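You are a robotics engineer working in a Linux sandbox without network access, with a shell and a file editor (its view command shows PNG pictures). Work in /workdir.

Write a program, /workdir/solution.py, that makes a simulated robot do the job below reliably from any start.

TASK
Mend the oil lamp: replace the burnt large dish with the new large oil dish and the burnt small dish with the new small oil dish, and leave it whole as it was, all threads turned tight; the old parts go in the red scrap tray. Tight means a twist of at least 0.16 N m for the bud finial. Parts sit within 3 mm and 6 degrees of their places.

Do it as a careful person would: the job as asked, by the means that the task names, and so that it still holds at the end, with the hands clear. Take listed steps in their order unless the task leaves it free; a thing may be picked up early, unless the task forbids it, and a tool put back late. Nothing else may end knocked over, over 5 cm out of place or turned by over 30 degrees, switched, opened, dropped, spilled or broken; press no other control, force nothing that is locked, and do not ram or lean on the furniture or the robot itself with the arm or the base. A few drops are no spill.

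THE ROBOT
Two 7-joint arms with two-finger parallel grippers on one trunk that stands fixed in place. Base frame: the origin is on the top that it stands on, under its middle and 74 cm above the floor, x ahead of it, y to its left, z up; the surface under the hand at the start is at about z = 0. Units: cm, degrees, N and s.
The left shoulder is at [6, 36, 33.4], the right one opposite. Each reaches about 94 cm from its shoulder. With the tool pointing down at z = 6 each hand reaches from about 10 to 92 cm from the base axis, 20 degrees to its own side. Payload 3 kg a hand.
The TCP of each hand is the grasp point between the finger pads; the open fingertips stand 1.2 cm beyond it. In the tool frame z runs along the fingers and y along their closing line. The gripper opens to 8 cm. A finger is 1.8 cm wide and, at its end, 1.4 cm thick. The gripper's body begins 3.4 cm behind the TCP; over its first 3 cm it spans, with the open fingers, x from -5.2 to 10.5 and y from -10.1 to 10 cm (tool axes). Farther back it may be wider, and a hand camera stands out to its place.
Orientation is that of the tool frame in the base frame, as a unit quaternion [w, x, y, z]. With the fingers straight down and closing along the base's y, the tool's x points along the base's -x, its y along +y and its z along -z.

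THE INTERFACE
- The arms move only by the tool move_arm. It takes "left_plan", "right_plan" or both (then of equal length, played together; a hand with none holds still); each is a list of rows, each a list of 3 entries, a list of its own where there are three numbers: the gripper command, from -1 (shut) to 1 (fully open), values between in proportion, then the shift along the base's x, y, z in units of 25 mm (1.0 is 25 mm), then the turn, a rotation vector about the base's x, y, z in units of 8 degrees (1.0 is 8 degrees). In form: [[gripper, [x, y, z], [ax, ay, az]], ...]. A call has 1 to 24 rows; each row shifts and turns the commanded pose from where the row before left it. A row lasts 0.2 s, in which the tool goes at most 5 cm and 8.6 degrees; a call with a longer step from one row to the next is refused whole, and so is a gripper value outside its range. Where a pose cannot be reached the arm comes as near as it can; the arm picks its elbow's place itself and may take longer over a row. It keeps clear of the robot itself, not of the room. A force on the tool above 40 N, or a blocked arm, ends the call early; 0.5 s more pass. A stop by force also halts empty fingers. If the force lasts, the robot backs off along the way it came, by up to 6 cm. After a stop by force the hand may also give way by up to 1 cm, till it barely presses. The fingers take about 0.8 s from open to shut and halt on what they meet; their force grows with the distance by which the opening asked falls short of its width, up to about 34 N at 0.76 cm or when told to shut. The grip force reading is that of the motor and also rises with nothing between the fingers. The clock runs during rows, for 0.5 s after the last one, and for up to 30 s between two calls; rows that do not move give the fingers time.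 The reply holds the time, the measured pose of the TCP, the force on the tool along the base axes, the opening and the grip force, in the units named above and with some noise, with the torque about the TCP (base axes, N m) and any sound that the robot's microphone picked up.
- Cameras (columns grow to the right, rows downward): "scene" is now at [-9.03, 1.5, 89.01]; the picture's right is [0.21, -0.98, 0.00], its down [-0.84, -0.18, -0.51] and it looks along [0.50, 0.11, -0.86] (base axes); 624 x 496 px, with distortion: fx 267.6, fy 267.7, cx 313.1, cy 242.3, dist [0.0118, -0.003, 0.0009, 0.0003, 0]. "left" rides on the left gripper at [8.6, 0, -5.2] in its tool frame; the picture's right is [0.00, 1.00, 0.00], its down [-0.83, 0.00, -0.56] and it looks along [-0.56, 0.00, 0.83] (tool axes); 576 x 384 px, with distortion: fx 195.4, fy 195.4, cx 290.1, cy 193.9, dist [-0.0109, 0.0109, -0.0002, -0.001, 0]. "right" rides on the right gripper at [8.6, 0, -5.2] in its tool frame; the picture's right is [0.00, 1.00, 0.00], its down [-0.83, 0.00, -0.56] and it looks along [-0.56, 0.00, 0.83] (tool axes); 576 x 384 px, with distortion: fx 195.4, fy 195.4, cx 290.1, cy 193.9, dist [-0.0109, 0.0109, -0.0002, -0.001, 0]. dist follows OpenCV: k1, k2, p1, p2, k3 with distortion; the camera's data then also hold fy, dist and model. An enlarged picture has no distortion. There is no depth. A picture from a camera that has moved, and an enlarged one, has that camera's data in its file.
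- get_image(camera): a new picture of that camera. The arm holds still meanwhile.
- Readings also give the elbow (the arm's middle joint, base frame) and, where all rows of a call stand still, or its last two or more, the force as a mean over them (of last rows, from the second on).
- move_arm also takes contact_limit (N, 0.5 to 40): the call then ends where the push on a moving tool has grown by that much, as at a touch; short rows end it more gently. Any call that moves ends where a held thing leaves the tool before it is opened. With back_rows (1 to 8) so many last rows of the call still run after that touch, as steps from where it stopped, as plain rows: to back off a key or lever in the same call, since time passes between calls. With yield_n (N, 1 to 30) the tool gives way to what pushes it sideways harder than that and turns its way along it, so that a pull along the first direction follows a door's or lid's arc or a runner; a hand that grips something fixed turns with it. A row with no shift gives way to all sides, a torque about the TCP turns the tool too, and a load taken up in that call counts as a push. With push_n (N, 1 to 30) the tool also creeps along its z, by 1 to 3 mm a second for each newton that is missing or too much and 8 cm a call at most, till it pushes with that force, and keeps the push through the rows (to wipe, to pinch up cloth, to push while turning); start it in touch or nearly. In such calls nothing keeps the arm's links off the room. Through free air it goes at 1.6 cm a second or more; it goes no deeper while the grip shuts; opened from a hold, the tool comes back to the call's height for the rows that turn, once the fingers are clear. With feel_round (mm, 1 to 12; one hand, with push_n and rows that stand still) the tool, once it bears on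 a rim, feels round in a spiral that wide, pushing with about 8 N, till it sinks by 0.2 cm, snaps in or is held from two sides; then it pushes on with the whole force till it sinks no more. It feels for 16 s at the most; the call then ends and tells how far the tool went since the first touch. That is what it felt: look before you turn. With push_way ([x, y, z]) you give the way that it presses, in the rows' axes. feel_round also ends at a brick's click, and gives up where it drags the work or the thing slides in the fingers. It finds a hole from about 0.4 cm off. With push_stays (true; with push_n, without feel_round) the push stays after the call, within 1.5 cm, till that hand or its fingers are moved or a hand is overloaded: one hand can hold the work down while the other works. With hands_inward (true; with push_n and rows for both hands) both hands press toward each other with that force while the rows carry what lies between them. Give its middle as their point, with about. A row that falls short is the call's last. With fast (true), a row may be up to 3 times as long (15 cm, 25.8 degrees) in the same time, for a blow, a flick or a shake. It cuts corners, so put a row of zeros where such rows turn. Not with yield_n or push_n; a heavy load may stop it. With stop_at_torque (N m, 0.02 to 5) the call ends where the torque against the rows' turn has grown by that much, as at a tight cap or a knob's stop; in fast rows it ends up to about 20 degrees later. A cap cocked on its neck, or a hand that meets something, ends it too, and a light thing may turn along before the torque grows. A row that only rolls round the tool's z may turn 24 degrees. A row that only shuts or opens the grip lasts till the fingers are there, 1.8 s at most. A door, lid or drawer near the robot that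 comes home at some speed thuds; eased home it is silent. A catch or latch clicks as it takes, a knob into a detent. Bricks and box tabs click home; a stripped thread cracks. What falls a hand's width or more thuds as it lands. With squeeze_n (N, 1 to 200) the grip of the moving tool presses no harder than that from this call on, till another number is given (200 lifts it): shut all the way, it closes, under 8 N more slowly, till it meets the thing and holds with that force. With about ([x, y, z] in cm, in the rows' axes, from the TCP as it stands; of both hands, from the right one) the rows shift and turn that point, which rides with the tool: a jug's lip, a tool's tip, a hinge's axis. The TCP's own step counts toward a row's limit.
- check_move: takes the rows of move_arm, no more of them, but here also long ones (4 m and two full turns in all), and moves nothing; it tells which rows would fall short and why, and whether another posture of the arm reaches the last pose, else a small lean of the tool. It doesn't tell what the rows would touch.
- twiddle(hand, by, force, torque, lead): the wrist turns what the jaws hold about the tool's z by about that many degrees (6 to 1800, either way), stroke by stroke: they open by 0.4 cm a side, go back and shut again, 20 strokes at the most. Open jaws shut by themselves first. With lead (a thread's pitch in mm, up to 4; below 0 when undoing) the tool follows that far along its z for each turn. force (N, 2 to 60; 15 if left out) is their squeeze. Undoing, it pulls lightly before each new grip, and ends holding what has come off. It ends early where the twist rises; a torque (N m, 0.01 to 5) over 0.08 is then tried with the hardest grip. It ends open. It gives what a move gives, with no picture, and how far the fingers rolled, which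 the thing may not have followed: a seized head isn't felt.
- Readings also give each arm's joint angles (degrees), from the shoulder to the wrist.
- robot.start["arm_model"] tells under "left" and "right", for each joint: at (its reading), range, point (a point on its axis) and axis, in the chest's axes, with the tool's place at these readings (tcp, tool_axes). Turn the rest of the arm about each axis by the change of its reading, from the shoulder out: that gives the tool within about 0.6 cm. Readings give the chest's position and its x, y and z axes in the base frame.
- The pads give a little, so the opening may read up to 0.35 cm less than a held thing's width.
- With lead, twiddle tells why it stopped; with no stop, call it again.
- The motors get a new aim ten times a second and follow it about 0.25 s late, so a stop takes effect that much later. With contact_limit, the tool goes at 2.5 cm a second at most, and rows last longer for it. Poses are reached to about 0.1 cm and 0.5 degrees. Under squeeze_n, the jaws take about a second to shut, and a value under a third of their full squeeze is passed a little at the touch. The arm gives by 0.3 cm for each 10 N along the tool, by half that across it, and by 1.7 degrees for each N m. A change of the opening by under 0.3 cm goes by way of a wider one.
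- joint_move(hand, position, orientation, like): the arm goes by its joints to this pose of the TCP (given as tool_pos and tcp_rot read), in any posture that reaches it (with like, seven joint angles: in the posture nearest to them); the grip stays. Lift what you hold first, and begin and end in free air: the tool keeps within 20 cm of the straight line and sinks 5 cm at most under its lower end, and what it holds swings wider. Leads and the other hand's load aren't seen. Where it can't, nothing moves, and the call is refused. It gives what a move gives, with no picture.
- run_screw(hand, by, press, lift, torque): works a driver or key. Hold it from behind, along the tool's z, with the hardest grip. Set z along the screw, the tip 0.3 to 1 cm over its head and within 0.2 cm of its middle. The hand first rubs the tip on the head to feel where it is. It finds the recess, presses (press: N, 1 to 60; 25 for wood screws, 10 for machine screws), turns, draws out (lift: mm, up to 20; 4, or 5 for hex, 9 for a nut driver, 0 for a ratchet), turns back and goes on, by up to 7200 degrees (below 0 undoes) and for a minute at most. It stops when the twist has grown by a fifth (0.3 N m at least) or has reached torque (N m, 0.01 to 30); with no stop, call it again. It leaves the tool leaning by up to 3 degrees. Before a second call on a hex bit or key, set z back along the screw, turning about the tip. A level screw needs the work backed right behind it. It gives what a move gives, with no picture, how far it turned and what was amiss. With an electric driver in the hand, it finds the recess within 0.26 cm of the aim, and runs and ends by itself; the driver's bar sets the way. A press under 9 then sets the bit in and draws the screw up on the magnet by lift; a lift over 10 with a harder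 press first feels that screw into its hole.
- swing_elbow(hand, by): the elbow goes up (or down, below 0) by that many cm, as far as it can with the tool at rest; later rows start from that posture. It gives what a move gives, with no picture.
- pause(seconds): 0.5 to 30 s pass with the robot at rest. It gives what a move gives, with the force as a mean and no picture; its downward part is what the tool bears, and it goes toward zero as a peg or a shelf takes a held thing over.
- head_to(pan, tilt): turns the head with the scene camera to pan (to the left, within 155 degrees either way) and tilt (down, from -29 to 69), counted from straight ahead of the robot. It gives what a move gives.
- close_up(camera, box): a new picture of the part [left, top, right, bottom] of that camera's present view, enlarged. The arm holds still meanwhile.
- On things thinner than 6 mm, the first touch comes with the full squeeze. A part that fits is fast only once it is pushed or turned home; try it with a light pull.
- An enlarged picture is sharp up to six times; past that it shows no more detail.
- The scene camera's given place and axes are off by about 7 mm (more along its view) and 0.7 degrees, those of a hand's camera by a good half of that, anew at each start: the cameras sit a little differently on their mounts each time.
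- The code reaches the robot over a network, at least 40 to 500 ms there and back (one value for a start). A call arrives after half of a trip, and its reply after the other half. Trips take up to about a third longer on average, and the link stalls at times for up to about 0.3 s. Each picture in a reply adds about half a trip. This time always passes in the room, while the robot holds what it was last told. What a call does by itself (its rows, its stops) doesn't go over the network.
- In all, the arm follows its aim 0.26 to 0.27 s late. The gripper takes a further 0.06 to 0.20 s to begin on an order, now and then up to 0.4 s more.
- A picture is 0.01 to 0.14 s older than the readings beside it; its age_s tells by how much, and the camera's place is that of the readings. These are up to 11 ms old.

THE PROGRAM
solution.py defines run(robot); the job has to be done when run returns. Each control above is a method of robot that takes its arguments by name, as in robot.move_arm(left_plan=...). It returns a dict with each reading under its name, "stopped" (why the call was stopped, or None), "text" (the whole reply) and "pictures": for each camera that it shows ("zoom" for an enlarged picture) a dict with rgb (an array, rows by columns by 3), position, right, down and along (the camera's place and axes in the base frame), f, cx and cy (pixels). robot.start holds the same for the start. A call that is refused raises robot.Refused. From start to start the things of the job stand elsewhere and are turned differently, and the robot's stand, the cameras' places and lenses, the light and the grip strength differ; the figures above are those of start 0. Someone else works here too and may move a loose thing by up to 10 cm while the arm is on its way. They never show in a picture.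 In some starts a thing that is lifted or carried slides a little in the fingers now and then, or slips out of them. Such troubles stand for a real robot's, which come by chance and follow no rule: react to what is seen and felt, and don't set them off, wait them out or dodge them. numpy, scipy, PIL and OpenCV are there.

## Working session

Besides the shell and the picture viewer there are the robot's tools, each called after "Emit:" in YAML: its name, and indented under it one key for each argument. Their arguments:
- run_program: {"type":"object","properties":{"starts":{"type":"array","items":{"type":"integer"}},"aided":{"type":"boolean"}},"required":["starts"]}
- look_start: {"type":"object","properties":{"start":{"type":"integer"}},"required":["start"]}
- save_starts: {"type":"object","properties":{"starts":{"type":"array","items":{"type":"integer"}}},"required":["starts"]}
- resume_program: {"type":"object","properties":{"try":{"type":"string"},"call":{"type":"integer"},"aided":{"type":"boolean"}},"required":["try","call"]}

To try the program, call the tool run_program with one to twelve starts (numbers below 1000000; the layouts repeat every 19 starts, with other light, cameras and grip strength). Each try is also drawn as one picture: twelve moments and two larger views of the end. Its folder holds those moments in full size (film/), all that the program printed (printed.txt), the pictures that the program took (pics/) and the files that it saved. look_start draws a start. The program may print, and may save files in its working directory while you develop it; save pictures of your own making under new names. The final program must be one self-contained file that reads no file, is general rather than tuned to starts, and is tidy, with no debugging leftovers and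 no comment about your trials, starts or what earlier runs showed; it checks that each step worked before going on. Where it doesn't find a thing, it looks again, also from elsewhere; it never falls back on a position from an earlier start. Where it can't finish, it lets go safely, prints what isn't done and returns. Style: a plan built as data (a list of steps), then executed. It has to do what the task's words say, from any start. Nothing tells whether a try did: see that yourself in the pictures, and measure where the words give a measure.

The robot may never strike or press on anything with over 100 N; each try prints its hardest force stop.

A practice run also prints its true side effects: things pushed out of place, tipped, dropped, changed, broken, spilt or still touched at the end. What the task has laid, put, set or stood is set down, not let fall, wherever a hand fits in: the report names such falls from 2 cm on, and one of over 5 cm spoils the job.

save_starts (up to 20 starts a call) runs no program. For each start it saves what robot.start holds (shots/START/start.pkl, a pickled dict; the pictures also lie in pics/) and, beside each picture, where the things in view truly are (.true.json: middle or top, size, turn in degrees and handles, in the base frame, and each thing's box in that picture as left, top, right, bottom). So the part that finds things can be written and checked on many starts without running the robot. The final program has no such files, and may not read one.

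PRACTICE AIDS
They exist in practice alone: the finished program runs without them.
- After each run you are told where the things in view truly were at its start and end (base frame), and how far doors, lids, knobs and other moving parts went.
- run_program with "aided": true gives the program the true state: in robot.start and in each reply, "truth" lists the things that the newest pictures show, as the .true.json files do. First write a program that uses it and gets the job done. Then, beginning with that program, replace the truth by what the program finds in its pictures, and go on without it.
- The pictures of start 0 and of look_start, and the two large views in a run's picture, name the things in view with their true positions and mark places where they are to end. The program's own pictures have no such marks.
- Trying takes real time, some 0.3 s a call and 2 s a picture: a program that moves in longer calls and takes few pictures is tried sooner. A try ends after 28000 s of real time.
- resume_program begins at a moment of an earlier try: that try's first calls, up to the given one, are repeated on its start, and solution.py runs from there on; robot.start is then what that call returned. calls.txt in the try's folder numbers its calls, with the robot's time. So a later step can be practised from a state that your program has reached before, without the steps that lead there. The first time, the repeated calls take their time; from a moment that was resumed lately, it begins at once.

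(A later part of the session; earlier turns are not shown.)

```bash
cd /workdir && sed -n 1,420p dev/p5_job.py
```

```text
# ---------------------------------------------------------------- the job

ENOUGH, BARELY = 0.5, -0.8      # marks of poses: good enough, and usable where nothing else is
DRAWN_BACK = shift(-2.2 * Z)    # from a grip, till the fingers are clear


@dataclass
class Way:
    """How an arm can take a part: by which grip, with which of its poses, how well, and where the other arm is."""
    arm: Arm
    grip: Grip
    pose: np.ndarray
    mark: float
    idle: np.ndarray


class Job:
    def __init__(self, robot):
        self.robot = robot
        self.arms = [Arm(robot, "left"), Arm(robot, "right")]
        self.eyes = {arm: Eye(robot, arm) for arm in self.arms}
        self.parts = {part.name: part for part in lamp_parts()}
        self.foot, self.finial = self.parts["foot"], self.parts["finial"]
        self.room = Room(self.arms, list(self.parts.values()))
        self.spouts = None              # the way that the old dishes' spouts pointed
        self.spots = None               # bare places on the table
        self.tipped = {}                # poses of dishes while a fallen part lies in them
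        self.scene_error = np.zeros(3)
        self.first_pictures = [Picture(robot.start["pictures"][camera]).sort_colours(self.robot_balls())
                               for camera in ("scene", "right")]

    def stack(self):
        return sorted((part for part in self.room.parts if part.place == "lamp"), key=lambda part: part.seat)

    # ------------------------------------------------------------ getting about

    def travel_to(self, arm, goal, insist=True):
        way = self.room.route(arm, goal)
        if way is None and insist:
            self.make_way_for(arm, [arm.aim[:3, 3], goal[:3, 3]])
            way = self.room.route(arm, goal)
        stopped = arm.cross(way + [goal]) if way else "no way is clear"
        if stopped:
            arm.shunned.append(goal)
            raise Trouble(f"the {arm.name} hand did not arrive: {stopped}")

    def resting_pose(self, idle, places):
        """How an arm keeps out of the way while the other works at these places: pose, balls, shoulder's way."""
        worker = self.room.other(idle)
        shoulder, outward = idle.chain.shoulder * [1, 1, 0], -idle.chain.sense
        places = np.array([*places, (places[0] + worker.chain.shoulder + X * 40) / 2]) * [1, 1, 0]
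        nearest = min(places - shoulder, key=length)
        facing = bearing(nearest) + outward * 20 if length(nearest) < 27 else None
        work = np.array([upright(place + Z * z) @ FINGERS_DOWN for place in places for z in (5, 14, 22)])
        links, ease, _ = worker.chain.solve(work)
        busy = np.vstack([links[ease > -90].reshape(-1, 4),
                          [(*place[:2], z, 5.0) for place in places for z in (26, 33, 40, 47)]])
        poses = np.array([upright(shoulder + ring(reach, z, outward * heading), outward * heading) @ FINGERS_DOWN
                          for reach, z in ((42, 36), (36, 36), (31, 42))
                          for heading in range(-30, 81, 10)])
        links, ease, _ = idle.chain.solve(poses, facing)
        room = np.minimum(self.room.clearance(links[:, len(SHOULDER_BALLS):]),
                          self.room.comfort(idle, poses, idle=np.array([[0, 0, -99.0, 0]])))
        usable = (ease > 0) & (room > 0.25)
        balls = np.concatenate([links, placed_balls(poses, tool_balls(idle.width))], 1)
        poses, balls = np.concatenate([[idle.aim], poses[usable]]), np.concatenate([[idle.balls()], balls[usable]])
        marks = (sum(np.minimum(gap_between(half, busy), 20) for half in np.split(balls, [len(SHOULDER_BALLS)], 1))
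                 - 0.04 * length(poses[:, :3, 3] - idle.aim[:3, 3]))
        marks[0] += 2 if idle.aim[2, 3] > 30 and facing is None else -99
        return poses[marks.argmax()], balls[marks.argmax()], facing

    def make_way_for(self, arm, places):
        idle = self.room.other(arm)
        pose, _, facing = self.resting_pose(idle, places)
        if not np.allclose(pose, idle.aim, atol=0.5):
            self.travel_to(idle, pose, False)
        if facing is not None:
            idle.take_posture(facing)

    def withdraw(self):
        for arm in sorted(self.arms, key=lambda arm: arm.aim[2, 3] > 30):
            arm.opening = 4.0
            pose = self.resting_pose(arm, [(x, 0, 0) for x in (25, 45, 65)])[0]
            if arm.aim[2, 3] < 30 or self.room.route(arm, pose):
                self.travel_to(arm, pose)

    # ------------------------------------------------------------ looking round

    def align_cameras(self):
        for arm, eye in self.eyes.items():
            arm.set_jaws(8.0)
            if not eye.align():
                self.withdraw()
                raise Trouble(f"the {arm.name} camera does not make out its fingers")

    def robot_balls(self):
        columns = [(*arm.chain.shoulder[:2], z, 8.0) for arm in self.arms for z in (4, 14, 24)]
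        return np.vstack([arm.balls() for arm in self.arms] + [columns]) + [0, 0, 0, 2.5]

    def overview(self, arm, known=()):
        return self.eyes[arm].wide().sort_colours(self.robot_balls(), known)

    def overview_of(self, point):
        """A picture of a point of the table and all round it, from high up; None if no hand has room for that."""
        options = [(arm, pose) for arm in self.arms for pose in self.viewpoints(arm, point, (36, 44))
                   if pose[2, 3] > 30]
        if not options:
            return None
        arm, pose = min(options, key=lambda option: self.eyes[option[0]].off_centre(option[1], point))
        self.make_way_for(arm, [point])
        self.travel_to(arm, pose)
        return self.overview(arm)

    def overviews(self, known=()):
        """Pictures of the table, one after the other: from the head, then from the hands at many places."""
        self.withdraw()
        picture = Picture(self.robot.get_image(camera="scene")["pictures"]["scene"])
        picture.pose[:3, 3] -= self.scene_error
        yield picture.sort_colours(self.robot_balls(), known)
        for heading, facing in ((35, 180), (0, 180), (-35, 0), (-35, 180), (-65, 90), (10, 0)):
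            for arm in self.arms:
                outward = -arm.chain.sense
                place = arm.chain.shoulder * [1, 1, 0] + ring(40, 36, outward * heading)
                pose = upright(place, outward * (heading - facing)) @ FINGERS_DOWN
                if self.room.comfort(arm, [pose])[0] > 0.25 and self.room.route(arm, pose):
                    self.travel_to(arm, pose)
                    yield self.overview(arm, known)

    def on_open_table(self, points, margin=4.0):
        free = np.all([points @ way < distance - margin for way, distance in self.room.walls], 0)
        if self.room.leaflet is not None:
            x, y, _ = carry(inverse(self.room.leaflet), points).T
            free &= (x < LEAFLET_FRONT) | (np.abs(y) > LEAFLET_HALF[1])
        return free

    def note_walls(self, pictures):
        """The back wall, and the side wall, which is beyond the arms and as far off as the back wall is seen to go."""
        back = next(filter(None, map(spot_wall, pictures)), None)
        if back:
            side, balls = np.cross(back[0], Z), self.robot_balls()
            ends = [wall_end(picture, *back) for picture in pictures] + [(balls[:, :3] @ side + balls[:, 3]).max()]
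            self.room.walls = [back, (side, max(ends) + 2)]

    def note_places(self, found):
        self.room.leaflet, self.room.tray = found["leaflet"], found["tray"]
        for part in self.room.parts:
            if part.name in found:
                part.pose = found[part.name]
            elif "lamp" in found:
                part.pose = raised(found["lamp"], part.seat)

    def spot(self, picture, name, again=True):
        """The pose of a thing and the picture that shows it, or None. What shows only in part is looked at again."""
        if name == "leaflet":
            pattern, yaws, enough = leaflet_pattern(), bearing(self.room.walls[0][0]) + span(35, 5), 0.68
        elif name == "tray":
            pattern, yaws, enough = tray_pattern(), range(0, 180, 10), 0.65
        elif name == "lamp":
            pattern, yaws, enough = lamp_pattern(), [0], 0.7
        else:
            pattern, yaws, enough = part_pattern(self.parts[name]), [0], 0.85
        score, pose = spot_pattern(picture, pattern, yaws, self.on_open_table)
        print('   spot', name, round(score, 2), pose[:2, 3], round(bearing(pose[:3, 0])), again)  # DEV
        if score > enough:
            return pose, picture
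        picture = self.overview_of(pose[:3, 3]) if again and score > enough - 0.38 else None
        return picture and self.spot(picture, name, False)

    def survey(self):
        """Find the walls, the leaflet, the tray, the lamp, the new dishes and bare places to put things."""
        room, missing = self.room, ["leaflet", "tray", "lamp", "new large dish", "new small dish"]
        found, sources, pictures = {}, {}, []
        self.note_walls(self.first_pictures)
        for picture in self.overviews():
            pictures.append(picture)
            self.note_walls(pictures[:1] + self.first_pictures + pictures[1:])
            for name in missing if room.walls else ():
                room.leaflet = found.get("leaflet")
                sighting = self.spot(picture, name)
                if sighting:
                    found[name], sources[name] = sighting
            missing = [name for name in missing if name not in found]
            if not missing:
                break
        else:
            raise Trouble("not found: " + ", ".join(missing))
        from_head = [name for name in found if sources[name] is pictures[0]]
        pictures += sources.values()
        self.note_places(found)
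        self.calibrate(self.screwing_arm())
        self.spouts = bearing(self.parts["burnt large dish"].pose[:3, 0])
        error = (found.pop("lamp")[:3, 3] - self.foot.pose[:3, 3]) * ("lamp" in from_head)
        self.scene_error = error * (length(error) < 4)
        self.note_places({name: shift(-self.scene_error * (name in from_head)) @ pose for name, pose in found.items()})
        room.walls = [(way, distance - self.scene_error @ way) for way, distance in room.walls]
        spots = grid(np.arange(9, 66, 3), np.arange(-69, 61, 3), [0])
        around = spots[:, None] + np.vstack([ring(3, 0, ROUND), ring(8, 0, ROUND)])
        bare = np.any([picture.colour_at("wood", around) > 0 for picture in pictures], 0).mean(1) > 0.9
        self.spots = spots[bare & self.on_open_table(spots)]

    def viewpoints(self, arm, point, distances=(20, 28)):
        """The tool poses that the arm can take to look at a point."""
        sights = unit(grid([-0.45, 0, 0.45], [-0.3, 0.05], [1]))
        places = carry(self.eyes[arm].mount, np.vstack([distance * sights for distance in distances]))
        poses = np.array([upright(point, spin) @ FINGERS_DOWN @ shift(-place) for spin in ROUND for place in places])
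        idle = self.resting_pose(self.room.other(arm), [point])[1]
        return poses[self.room.comfort(arm, poses, idle=idle) > 0.9]

    def look_round(self, arm, points):
        """Four views of the points, from sides and distances that tell the most about them and the camera."""
        eye, point = self.eyes[arm], (points.min(0) + points.max(0)) / 2
        self.make_way_for(arm, [point])
        poses, chosen, knowledge = self.viewpoints(arm, point), [], np.eye(9) / 30
        if len(poses) < 4:
            raise Trouble(f"the {arm.name} hand has no room to look round")
        axes, sights = (poses @ eye.mount)[:, :3, :3], point - (poses @ eye.mount)[:, :3, 3]
        swings = np.radians(np.cross(axes, sights[..., None], axis=1))
        terms = np.concatenate([np.broadcast_to(np.eye(3), axes.shape), axes, swings], 2)
        gains = np.swapaxes(terms, 1, 2) @ terms
        for _ in range(4):
            chosen.append(np.linalg.det(knowledge + gains).argmax())
            knowledge += gains[chosen[-1]]
        spins, views = arm.chain.spin(poses[chosen]), []
        for pose in poses[chosen][np.argsort(spins * (spins.mean() - arm.chain.spin(arm.aim)))]:
            self.travel_to(arm, pose)
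            arm.rest(1)
            views.append(eye.close(points))
        return views

    def calibrate(self, arm):
        """Look round the lamp, to measure both it and how the hand's camera is turned."""
        parts, eye = self.stack(), self.eyes[arm]
        within = 1.2 if self.foot.measured else 4.0 if self.spouts is None else 11.0
        views = self.look_round(arm, np.vstack([hull for part in parts for hull in part.hulls(0.6 * within)]))
        poses = [part.pose for part in parts]
        error = camera_error(views, parts, within)
        print('   camera', arm.name, *difference(np.eye(4), error), [round(support([view], parts, parts), 2) for view in views])  # DEV
        report(views[0], parts, parts)  # DEV
        eye.calibrated = sum(support([view], parts, parts) > BORNE_OUT for view in views) >= 3
        for part, pose in zip(parts, poses):
            part.pose, part.measured = (part.pose, True) if eye.calibrated else (pose, False)
        if not eye.calibrated:
            raise Trouble("the views of the lamp do not agree")
        eye.error = eye.error @ error

    def look(self, arm, part):
        """Measure a part, together with the whole lamp if it is on that. Return the view."""
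        parts, scene = self.stack() if part.place == "lamp" else [part], self.room.known()
        if arm.load:
            arm.load.pose = arm.pose @ arm.hold
            scene.append(arm.load)
        eye = self.eyes[arm]
        view = eye.measure_loose(part, scene) if part.place == "loose" else eye.measure_standing(parts, scene)
        if view is None or part is not self.foot and support([view], [part], scene) < BORNE_OUT:
            part.place = part.place if part is self.foot else "lost"
            raise Trouble(f"the {part.name} is not where it should be")
        return view

    def note_found(self, part, pose):
        """Note whether a part that was found stands in the tray, on the table or on the lamp, or lies loose."""
        if part.shape is STEM and lean(pose) > 90:
            pose = pose @ shift(Z * STEM.height) @ turn(X, 180)     # its ends are alike
        position, place, level = pose[:3, 3], "table", 0.0
        if np.all(np.abs(carry(inverse(self.room.tray), position[None])[0, :2]) < TRAY_HALF):
            place, level = "tray", TRAY_FLOOR
        elif length(position[:2] - self.foot.pose[:2, 3]) < 0.3 and not part.shape.rim:
            place, level = "lamp", np.clip(position[2], part.seat, part.seat + THREAD_LENGTH * (part is self.finial))
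        part.place, part.pose, part.measured = "loose", pose, True
        if lean(pose) < 4 and abs(position[2] - level) < 0.25:
            part.place, part.pose = place, upright([*position[:2], level], bearing(pose[:3, 0]))
        if part.place == "tray" and any(way.mark > ENOUGH for way in self.ways(part, grips(part.shape), position)):
            part.place = "loose"        # what fell into the tray is set down anew

    def leads(self, part):
        """Places where a lost part may be, each with how far round it to search, the likeliest first."""
        last, known = part.middle(), self.room.known()
        for count, picture in enumerate(self.overviews(known)):
            score, pose = spot_pattern(picture, part_pattern(part), [0], lambda points: self.on_open_table(points, 0)
                                       & (length(points - last * [1, 1, 0]) < (200 if count else 30)))
            print('   lead', round(score, 2), pose[:2, 3], 'last', last)  # DEV
            if score > 0.6:
                yield pose[:3, 3], 4.8
            if count == 0:
                yield last, 9.0
                yield from ((each.middle(), each.shape.radius + 3) for each in known
                            if each.shape.radius > 3 and length((each.middle() - last)[:2]) < 25)

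    def find(self, part):
        """Search for a part that was dropped or moved, and measure how it lies."""
        searched, known = [], self.room.known()
        for point, within in self.leads(part):
            point = point * [1, 1, 0]
            sights = {arm: len(self.viewpoints(arm, point + 3 * Z)) for arm in self.arms}
            arm = max(sights, key=sights.get)
            if sights[arm] < 4 or any(length(point - place) + within < reach + 2 for place, reach in searched):
                continue
            searched.append((point, within))
            places = point + grid(span(within, 0.6), span(within, 0.6), np.arange(0.1, 13, 0.6))
            borne = [each.shape.distance(carry(inverse(each.pose), places)) < 1.2 for each in known]
            places = places[np.any(borne + [places[:, 2] < 1], 0)]
            views = self.look_round(arm, (places[:, None] + ring(part.shape.radius, 2, ROUND[::3])).reshape(-1, 3))
            guess = replace(part, place="loose", measured=True)
            locate_loose(views, guess, known, places)
            dump_find(views, guess, known, places)  # DEV
            if support(views, [guess], known + [guess]) > BORNE_OUT and not any(
                    each.fills(guess.middle()) for each in known if each is not self.foot):
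                self.note_found(part, guess.pose)
                self.tipped = {each: locate_tipped(views, each, guess, known) for each in known if each.shape.rim
                               and length(each.middle() - guess.middle()) < each.shape.radius + 2}
                return
        raise Trouble(f"the {part.name} is nowhere to be seen")

    # ------------------------------------------------------------ choosing hand, grip and place

    @staticmethod
    def lift_for(pose):
        """How far a part is lifted from a pose, or held over it: clear of the rod, if it is on the lamp."""
        return max(5.0, ROD_TOP + 2.0 - pose[2, 3]) if pose[2, 3] > 3 else 5.0

    def work_marks(self, arm, part, pose, tools, opening, idle=None, ignored=()):
        """Marks for tool poses that take or set a part at the height of a pose."""
        ignored = [part, *ignored] + (self.stack() if pose[2, 3] > 3 else [])
        stages = np.concatenate([tools, tools @ DRAWN_BACK, raised(tools, self.lift_for(pose))])
        return self.room.comfort(arm, stages, opening, ignored, idle).reshape(3, -1).min(0)

    def ways(self, part, choices, goal):
        """For each arm and each of the grips, the best way to take a part."""
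        others = [each for each in self.room.known() if each is not part and part.place == "loose"]
        for arm in self.arms:
            idle = self.resting_pose(self.room.other(arm), [part.pose[:3, 3], goal])[1]
            for grip in choices:
                tools = part.pose @ grip.poses
                marks = self.work_marks(arm, part, part.pose, tools, grip.opening, idle, others)
                balls = placed_balls(tools, np.vstack([tool_balls(grip.opening), tool_balls(np.mean(grip.thickness))]))
                for each in others:
                    centres = carry(inverse(self.tipped.get(each, each.pose)), balls[..., :3])
                    gaps = each.shape.distance(centres) - 0.75 * balls[..., 3]
                    marks = np.minimum(marks, 2 * gaps.min(1))
                if not part.shape.rim:      # a finger under it would pinch what it lies on
                    marks = np.minimum(marks, 3 - 5 * np.abs(tools[:, 2, 1]))
                failures = sum(length((pose[:3, 3] - part.middle())[:2]) < 8 for pose in arm.shunned)
                marks = np.minimum(marks, marks / 3 ** failures)
                best = (np.minimum(marks, 2) - np.abs(arm.chain.spin(tools) - arm.chain.spin(arm.aim)) / 1000).argmax()
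                yield Way(arm, grip, grip.poses[best], marks[best], idle)

    def setting_marks(self, part, way, poses):
        return self.work_marks(way.arm, part, poses[0], poses @ way.pose, way.grip.opening, way.idle)

    def free_spots(self, part):
        """Bare places on the table, each with its distance from whatever else is there."""
        room = self.room.clearance(np.insert(self.spots + Z, 3, part.shape.radius, 1)[:, None], [part])
        room = np.min([room, length(self.spots - self.foot.pose[:3, 3]) - 13]
                      + [length(self.spots - arm.chain.shoulder * [1, 1, 0]) - 22 for arm in self.arms], 0)
        if not (room > 2).any():
            raise Trouble(f"there is no room on the table for the {part.name}")
        return self.spots[room > 2], room[room > 2]

    def targets(self, part, destination, spot=None):
        """Poses in which a part may be left at a destination, each with how welcome it is."""
        radius, yaws, posture = part.shape.radius, ROUND, np.eye(4)
        if destination == "lamp":
            places, welcome = [self.foot.pose[:3, 3] + Z * part.seat], 0.0
            yaws = self.spouts + SPOUT_SPACING * np.arange(5) if part.shape.rim else ROUND
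        elif destination == "tray":
            half_x, half_y = TRAY_HALF - radius - 1.4
            places = carry(self.room.tray, grid(np.linspace(-half_x, half_x, 3), [-half_y, half_y], [TRAY_FLOOR]))
            gaps = np.min([length(places - other.pose[:3, 3]) - radius - other.shape.radius
                           for other in self.room.known() if other is not part], 0)
            free = gaps >= min(0.2, gaps.max())
            places, welcome, yaws = places[free], np.minimum(gaps[free], 2) / 4, np.arange(0, 360, 15)
        elif spot is not None:
            places, welcome = [spot], 0.0
        else:
            places, room = self.free_spots(part)
            welcome = np.minimum(room, 11) / 4 - length(places - self.foot.pose[:3, 3]) / 30
        if destination == "loose":
            posture = shift([-part.shape.height / 2, 0, radius - 0.05]) @ turn(Y, 90)
        poses = np.array([upright(place, yaw) @ posture for place in places for yaw in yaws])
        return poses, np.repeat(welcome, len(yaws))

    def goal_place(self, destination):
        return (self.room.tray if destination == "tray" else self.foot.pose)[:3, 3]

    def relays(self, part, firsts, lasts):
        """For each first way, the best spot from which one of the last ways can go on: (mark, way, place, spot)."""
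        spots, room = self.free_spots(part)
        poses, onward = self.targets(part, "table")[0], np.full(len(spots), -9.0)
        for way, mark in lasts:
            if mark > BARELY:
                marks = self.setting_marks(part, way, poses).reshape(len(spots), -1)
                any_yaw = np.min([np.roll(marks, k, 1) for k in range(3)], 0).max(1)
                onward = np.maximum(onward, np.minimum(any_yaw, mark))
        distances = length(spots - part.pose[:3, 3])
        welcome = np.minimum(room, 8) / 16 - distances / 400 - (distances < 4)
        for way in sorted(firsts, key=lambda way: -way.mark)[:10]:
            marks = np.minimum(self.setting_marks(part, way, poses).reshape(len(spots), -1).max(1), onward)
            best = (np.minimum(marks, 1.5) + welcome).argmax()
            yield min(way.mark, marks[best]) - 0.05, way, "table", spots[best]

    def preference(self, part, mark, way):
        """Ample room counts most, then a calibrated camera, then a hand that points down."""
        return min(mark, 1.2), self.eyes[way.arm].calibrated, mark + lean(part.pose @ way.pose) / 25

    def choose(self, part, destination):
        """How to move a part: the way to take it, where to leave it, and on which spot of the table.

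        Where no usual grip can both take it and bring it there, it is left where one can go on.
        """
        poses, goal = self.targets(part, destination)[0], self.goal_place(destination)
        usual = list(self.ways(part, grips(part.shape), goal))
        arms = [self.screwing_arm()] if part is self.finial and destination == "lamp" else self.arms
        lasts = [(way, self.setting_marks(part, way, poses).max()) for way in usual if way.arm in arms]
        choices = [(min(way.mark, mark), way, destination, None) for way, mark in lasts]
        if max(choice[0] for choice in choices) < ENOUGH:
            choices += self.relays(part, [way for way in usual if way.mark > BARELY], lasts)
        if max(choice[0] for choice in choices) < ENOUGH:
            unusual = [way for way in self.ways(part, grips(part.shape, True), goal) if way.mark > BARELY]
            choices += self.relays(part, unusual, lasts)
```

```bash
cd /workdir && sed -n 420,800p dev/p5_job.py
```

```text
            choices += self.relays(part, unusual, lasts)
            if not part.shape.rim:
                choices += [(min(way.mark, 0.1 + way.mark / 50), way, "loose", None) for way in unusual]
        mark, *best = max(choices, key=lambda choice: self.preference(part, *choice[:2]))
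        if mark < BARELY:
            raise Trouble(f"no hand can bring the {part.name} to the {destination}")
        return best

    def choose_target(self, arm, destination, spot=None):
        part = arm.load
        poses, welcome = self.targets(part, destination, spot)
        if destination == "loose":
            onward = self.work_marks(arm, part, poses[0], poses @ RIGHTING, part.shape.opening)
            welcome = welcome + 5 * np.minimum(onward, 1.5)
            poses = poses @ turn(Z, -bearing(arm.hold[2, :3]))
        tools = arm.setting(poses)
        marks = self.work_marks(arm, part, poses[0], tools, arm.grasp.opening)
        if marks.max() < BARELY:
            raise Trouble(f"the {arm.name} hand cannot set the {part.name} down at the {destination}")
        if part is self.finial and destination == "lamp":
            turning = np.abs(arm.chain.spin(tools) - self.stroke(arm)[1]) / 30
        else:
            turning = np.abs(arm.chain.spin(tools) - arm.chain.spin(arm.aim)) / 400
        merit = np.minimum(marks, 2) + np.minimum(marks, 0.5) * 20 + welcome - turning
        for _ in range(6):
            best = merit.argmax()
            if self.room.route(arm, raised(tools[best], self.lift_for(poses[best]))):
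                break
            merit[length(tools[:, :3, 3] - tools[best, :3, 3]) < 4] -= 5
        return poses[best]

    # ------------------------------------------------------------ taking and setting down

    def take(self, part, way):
        """Pick a part up, unless a close look shows that it lies otherwise than was thought."""
        arm, lift, planned = way.arm, self.lift_for(part.pose), part.pose @ way.pose
        arm.opening = way.grip.opening
        self.travel_to(arm, raised(planned, lift))
        self.look(arm, part)
        tool = part.pose @ way.pose
        if length(tool[:3, 3] - planned[:3, 3]) > 0.7:
            return
        near = tool @ DRAWN_BACK
        stopped = arm.follow(line(arm.aim, near, 2.0) + [near]) or arm.go(tool, 0.4, contact_limit=6)
        show(arm, 'at grip', stopped)  # DEV
        if length(tool[:3, 3] - arm.pose[:3, 3]) < 0.5:
            if not stopped:
                arm.settle(tool, 0.06)
            arm.set_jaws(0)
        if not way.grip.thickness[0] < arm.width < way.grip.thickness[1]:
            arm.shunned.append(tool)
            raise Trouble(f"the {arm.name} hand did not get hold of the {part.name}")
        arm.load, arm.hold, arm.grasp, part.place = part, inverse(arm.pose) @ part.pose, way.grip, "hand"
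        self.tipped = {}
        away = (part.middle() - self.foot.middle()) * [1, 1, 0]
        overhang = LARGE_DISH.radius + max(part.shape.radius, 3) - length(away)
        if overhang > 0 and part.middle()[2] < 4 and len(self.stack()) > 1:
            arm.go(shift(unit(away) * overhang + Z) @ arm.aim, 0.5, contact_limit=10)
        stopped = arm.go(raised(arm.aim, lift), 1.0)
        if stopped:
            raise Trouble(f"the {part.name} did not come up: {stopped}")
        self.eyes[arm].measure_load()

    def lower(self, arm, height, push, fine=0.7):
        """Bring the TCP down to a height, giving way sideways, until the load rests. The last part goes slowly."""
        stuck = 0
        for _ in range(12):
            before = arm.pose[2, 3]
            levels = [before]
            while levels[-1] > height:
                levels.append(levels[-1] - (0.45 if levels[-1] > height + fine + 0.45 else 0.12))
            stopped = arm.follow([raised(arm.aim, level - before) for level in levels[1:]], contact_limit=push)
            show(arm, f'lower {arm.pose[2,3]-height:.2f}', stopped)  # DEV
            stuck = stuck + 1 if arm.pose[2, 3] > before - 0.08 else 0
            if not stopped or stuck == 2 or arm.pose[2, 3] < height + fine - 0.15:
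                break
            arm.rest(3)
            sideways = arm.force * [1, 1, 0]
            if length(sideways) > 0.8:
                arm.go(shift(unit(sideways) * (0.03 + length(sideways) / 70)) @ arm.aim)

    def thread_on(self, arm, tool):
        """Bring the load's hole over the tip of the rod and a little way down it."""
        level = raised(tool, ROD_TOP - arm.load.seat)
        over = raised(level, 0.25)
        arm.follow(line(arm.aim, raised(level, 1.5)) + [over, over])
        arm.settle(over, 0.04)
        if arm.load is not self.finial:
            self.lower(arm, level[2, 3] - 0.7, 3.5, 0.3)
            if arm.pose[2, 3] > level[2, 3] - 0.4:
                raise Trouble(f"the {arm.load.name} does not go over the rod")

    def let_go(self, arm, place):
        part = arm.unload(place)
        arm.aim = arm.pose
        above, back = raised(arm.aim, self.lift_for(part.pose)), arm.aim @ DRAWN_BACK
        arm.set_jaws(arm.grasp.opening)
        arm.follow(line(arm.aim, back, 0.8) + line(back, above, 2.0) + [above])

    def approach_tray(self, arm):
        """Bring the load over the tray, and follow the tray if it stands elsewhere than was thought."""
        for height in (12, 15, 18, 22):
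            self.travel_to(arm, raised(arm.setting(self.choose_target(arm, "tray")), height))
            arm.load.pose = arm.pose @ arm.hold
            picture = self.overview(arm, self.room.known() + [arm.load])
            before = self.room.tray
            score, self.room.tray = follow_tray(picture, before)
            report_tray(picture, before, self.room.tray, 0, score)  # DEV
            if score > 0.27 and length(self.room.tray[:3, 3] - before[:3, 3]) < 2.5:
                return
        raise Trouble("the tray is not where it should be")

    def check_in_tray(self, picture, part):
        """Count a dish as lost if the picture shows the tray's floor in its place, or the table round it."""
        within = carry(part.pose, ring(2.0, 1.0, ROUND))
        around = carry(part.pose, ring(part.shape.radius + 0.6, 1.5, ROUND))
        print('   in tray', part.name, picture.colour_at("red", within).mean(), picture.colour_at("wood", around).mean(), picture.colour_at("red", around).mean())  # DEV
        if (picture.colour_at("red", within).mean() > 0.3
                or picture.colour_at("wood", around).mean() > picture.colour_at("red", around).mean() + 0.5):
            part.place = "lost"

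    def put(self, arm, destination, spot):
        part, on_lamp = arm.load, destination == "lamp"
        if destination == "tray":
            self.approach_tray(arm)
        pose = self.choose_target(arm, destination, spot)
        self.travel_to(arm, raised(arm.setting(pose), self.lift_for(pose)))
        if on_lamp:
            self.look(arm, self.foot)
            pose[:2, 3] = self.foot.pose[:2, 3]
        self.eyes[arm].measure_load(on_lamp)
        tool = arm.setting(pose)
        if on_lamp:
            self.thread_on(arm, tool)
        else:
            arm.go(raised(tool, 3.0))
        rise = THREAD_LENGTH if on_lamp and part is self.finial else 0.0
        self.lower(arm, tool[2, 3] + rise - 0.35, 8 if on_lamp and part.shape is STEM else 3.5)
        if arm.pose[2, 3] > tool[2, 3] + rise + (0.12 if rise else 0.4):
            arm.shunned += [] if on_lamp else [tool]
            raise Trouble(f"the {part.name} does not go all the way down")
        if rise:
            self.roll_to(arm, self.stroke(arm)[0], True, stop_at_torque=0.12)
        self.let_go(arm, destination)
        if destination != "loose":
            place = self.foot.pose[:2, 3] if on_lamp else part.pose[:2, 3]
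            part.pose = upright([*place, pose[2, 3] + rise], bearing(part.pose[:3, 0]))
        self.look(arm, part)
        if destination == "tray":
            self.check_in_tray(self.overview(arm), part)

    def move(self, name, destination):
        part = self.parts[name]
        for _ in range(10):
            if part.place == destination:
                return
            if not self.foot.measured:
                self.set_aside()
                self.calibrate(self.screwing_arm())
            if part.place == "lost":
                self.find(part)
                continue
            arm, stop, spot = next((arm for arm in self.arms if arm.load is part), None), destination, None
            if arm is None:
                way, stop, spot = self.choose(part, destination)
                arm = way.arm
                print(name, arm.name, stop, spot, round(way.mark, 2))  # DEV
                if (stop == "lamp" and not self.eyes[arm].calibrated
                        and len(self.viewpoints(arm, self.foot.middle())) > 20):
                    self.calibrate(arm)
                self.make_way_for(arm, [part.pose[:3, 3], self.goal_place(stop) if spot is None else spot])
                self.take(part, way)
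            if arm.load:
                self.put(arm, stop, spot)
        raise Trouble(f"the {name} has not come to the {destination}")

    # ------------------------------------------------------------ the thread

    def on_finial(self, spin, rise):
        """The tool's pose on the finial, when that stands rise over its seat."""
        return upright(self.foot.pose[:3, 3] + Z * (self.finial.seat + FINIAL.grip[1] + rise), spin) @ FINGERS_DOWN

    def spin_range(self, arm, idle=None):
        """The widest range of spins, as (least, most, mark), through which the tool can turn on the finial."""
        middle = bearing(self.foot.pose[:3, 3] - arm.chain.shoulder) - arm.chain.sense * arm.chain.limits[6].mean()
        spins = middle + span(140, 5)
        marks = self.room.comfort(arm, [self.on_finial(spin, 0) for spin in spins], FINIAL.opening, self.stack(), idle)
        runs, count = ndimage.label(marks > 0)
        if not count:
            return middle, middle, -1.0
        longest = runs == np.bincount(runs)[1:].argmax() + 1
        return spins[longest][0], spins[longest][-1], marks[longest].max()

    def screwing_arm(self):
        """The arm that has the most room to turn the finial."""
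        def room_to_turn(arm):
            least, most, mark = self.spin_range(arm, self.resting_pose(self.room.other(arm), [self.foot.middle()])[1])
            return (most - least) * min(mark, 1.0) + 30 * self.eyes[arm].calibrated
        return max(self.arms, key=room_to_turn)

    def stroke(self, arm):
        """The least and the most spin of a stroke. It is a whole number of the finial's eight sides long."""
        least, most, _ = self.spin_range(arm)
        stroke = (most - least) // 45 * 45
        if stroke < 45:
            raise Trouble("there is no room to turn the finial")
        return (least + most - stroke) / 2, (least + most + stroke) / 2

    def roll_to(self, arm, spin, along_thread=False, **options):
        start, change = arm.aim, spin - arm.chain.spin(arm.aim)
        turns = np.linspace(0, change, int(abs(change) / (20 if along_thread else 23)) + 2)[1:]
        lead = THREAD_PITCH / 360 * along_thread
        return arm.follow([raised(start, lead * angle) @ turn(Z, -angle) for angle in turns], **options)

    def finial_rise(self, arm):
        """Look how far the finial stands over its seat."""
        view, scene = self.look(arm, self.foot), self.room.known()
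        rises, shares = np.arange(0, THREAD_LENGTH + 0.3, 0.04), []
        for rise in rises:
            self.finial.pose = raised(self.foot.pose, self.finial.seat + rise)
            shares.append(support([view], [self.finial], scene))
        rise = rises[np.argmax(shares)]
        self.finial.pose = raised(self.foot.pose, self.finial.seat + rise)
        report(view, [self.finial], scene)  # DEV
        if max(shares) < BORNE_OUT - 0.1:       # brass stands out but faintly against brass
            self.finial.place = "lost"
            raise Trouble("the finial does not stand on the rod")
        return rise

    def reach_finial(self):
        """Bring the open hand round the finial. Return the arm, the ends of its stroke and the finial's rise."""
        arm = self.screwing_arm()
        if not self.eyes[arm].calibrated or not self.foot.measured:
            self.calibrate(arm)
        self.make_way_for(arm, [self.foot.middle()])
        arm.opening, spin = FINIAL.opening, np.clip(arm.chain.spin(arm.aim), *self.stroke(arm))
        self.travel_to(arm, self.on_finial(spin, 5.5))
        rise = self.finial_rise(arm)
        stopped = arm.go(self.on_finial(spin, 4.5)) or arm.go(self.on_finial(spin, rise), 0.5, contact_limit=6)
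        if stopped:
            raise Trouble(f"the {arm.name} hand did not get round the finial: {stopped}")
        return arm, *self.stroke(arm), rise

    def grip_finial(self, arm, spin, rise):
        """Open the hand, turn it back to a spin and shut it on the finial."""
        arm.set_jaws(FINIAL.opening)
        self.roll_to(arm, spin)
        arm.settle(self.on_finial(spin, rise), 0.1)
        arm.aim = arm.pose
        arm.set_jaws(0)
        if not FINIAL.thickness[0] < arm.width < FINIAL.thickness[1]:
            raise Trouble(f"the {arm.name} hand did not get hold of the finial")

    def unscrew(self):
        """Undo the finial stroke by stroke, until a light pull lifts it off."""
        if self.finial.place != "lamp":
            return
        arm, least, most, first = self.reach_finial()
        lead = THREAD_PITCH * (most - least) / 360
        for rise in np.arange(first, THREAD_LENGTH + 0.4, lead):
            self.grip_finial(arm, least, min(rise, THREAD_LENGTH))
            stopped = self.roll_to(arm, most, True)
            show(arm, f'undo {rise:.2f}', stopped)  # DEV
            if stopped:
                raise Trouble(f"the finial does not turn: {stopped}")
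            if rise + lead > THREAD_LENGTH - 0.1:
                before = arm.aim
                self.finial.pose[2, 3] = self.finial.seat + THREAD_LENGTH
                hold = inverse(arm.pose) @ self.finial.pose
                if not arm.go(raised(before, 0.6), 0.1, contact_limit=3.5):
                    arm.load, arm.hold, arm.grasp, self.finial.place = self.finial, hold, grips(FINIAL)[0], "hand"
                    arm.go(raised(arm.aim, 4), 1.0)
                    self.eyes[arm].measure_load()
                    return
                arm.go(before)
        raise Trouble("the finial does not come off")

    def tighten(self):
        """Turn the finial down until it seats, then to the torque; check that it is both down and tight."""
        self.move("finial", "lamp")
        arm, least, most, first = self.reach_finial()
        for rise in np.arange(first, -0.3, -THREAD_PITCH * (most - least) / 360):
            self.grip_finial(arm, most, max(rise, 0))
            stopped = self.roll_to(arm, least, True, stop_at_torque=0.12)
            show(arm, f'do {rise:.2f}', stopped)  # DEV
            if stopped and rise < 0.25:
                break
        reply = arm.read(self.robot.twiddle(hand=arm.name, by=180, force=30, torque=TIGHT, lead=10 * THREAD_PITCH))
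        print(reply['text'][reply['text'].index('head pan'):])  # DEV
        arm.aim = arm.pose
        arm.set_jaws(FINIAL.opening)
        arm.go(raised(arm.aim, 5.5), 1.5)
        self.finial.pose[2, 3] = self.finial.seat + max(rise, 0)
        rise = self.finial_rise(arm)
        if rise > max(0.3, first - 0.1):
            self.unscrew()
        if rise > 0.2 or "torque asked" not in (reply["stopped"] or ""):
            raise Trouble("the finial is not yet down and tight")

    # ------------------------------------------------------------ the end, and mishaps

    def inspect(self):
        """See from the head that the old dishes are still in the tray, and leave the hands clear."""
        picture = next(self.overviews())
        for part in self.room.parts:
            if part.colour == "dark":
                self.check_in_tray(picture, part)
                self.move(part.name, "tray")
        self.withdraw()

    def back_off(self):
        """Open empty hands, tip a wrist away from the other arm if that stopped it, and lift low hands."""
        for arm in self.arms:
            arm.aim, hemmed_in = arm.pose, arm.hemmed_in
            if arm.load is None and arm.opening == 0:
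                arm.set_jaws(arm.width + 1.0)
            if hemmed_in:
                away = self.room.away_from_other(arm)
                step = 2 * away * (arm.aim[2, 3] > 20)
                arm.go(nudged(arm.aim, step, 6 * np.cross(away, arm.aim[:3, 2])), contact_limit=6)
            if arm.aim[2, 3] < 18:
                near_lamp = length(arm.aim[:2, 3] - self.foot.pose[:2, 3]) < 8
                arm.go(raised(arm.aim, 19 - arm.aim[2, 3] if near_lamp else 5), 0.5, contact_limit=15)

    def set_aside(self):
        """Set down by touch whatever a hand holds, to be looked at and taken anew."""
        for arm in self.arms:
            if arm.load:
                self.travel_to(arm, raised(arm.setting(self.choose_target(arm, "table")), 6))
                self.lower(arm, 1.0, 3.5)
                self.let_go(arm, "lost")
                self.eyes[arm].calibrated = False

    def perform(self, action, arguments):
        """Try a step until it has worked; after each mishap back off, and after every second one begin afresh."""
        for attempt in range(ATTEMPTS):
            try:
                if attempt:
                    self.back_off()
                if attempt and attempt % 2 == 0:
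                    self.set_aside()
                action(self, *arguments)
                return True
            except (Trouble, self.robot.Refused) as trouble:
                print("Trouble:", trouble)
                dump_state(self)  # DEV
        return False

    def give_up(self):
        self.back_off()
        self.set_aside()
        self.withdraw()


ATTEMPTS = 8
PLAN = [
    ("see how the hand cameras sit", Job.align_cameras, ()),
    ("find the lamp, the new dishes and the tray", Job.survey, ()),
    ("unscrew the finial", Job.unscrew, ()),
    ("stand the finial aside", Job.move, ("finial", "table")),
    ("put the burnt small dish in the tray", Job.move, ("burnt small dish", "tray")),
    ("stand the stem aside", Job.move, ("stem", "table")),
    ("put the burnt large dish in the tray", Job.move, ("burnt large dish", "tray")),
    ("fit the new large dish", Job.move, ("new large dish", "lamp")),
    ("fit the stem", Job.move, ("stem", "lamp")),
    ("fit the new small dish", Job.move, ("new small dish", "lamp")),
    ("screw the finial on tight", Job.tighten, ()),
    ("check the tray and draw the hands back", Job.inspect, ()),
]


def run(robot):
    job = Job(robot)
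    for number, (_, action, arguments) in enumerate(PLAN):
        print('==', _, job.arms[0].clock, job.arms[1].clock)  # DEV
        if not job.perform(action, arguments):
            job.perform(Job.give_up, ())
            print("Not done:", "; ".join(step[0] for step in PLAN[number:]))
            return
    print("The lamp is mended.")
```

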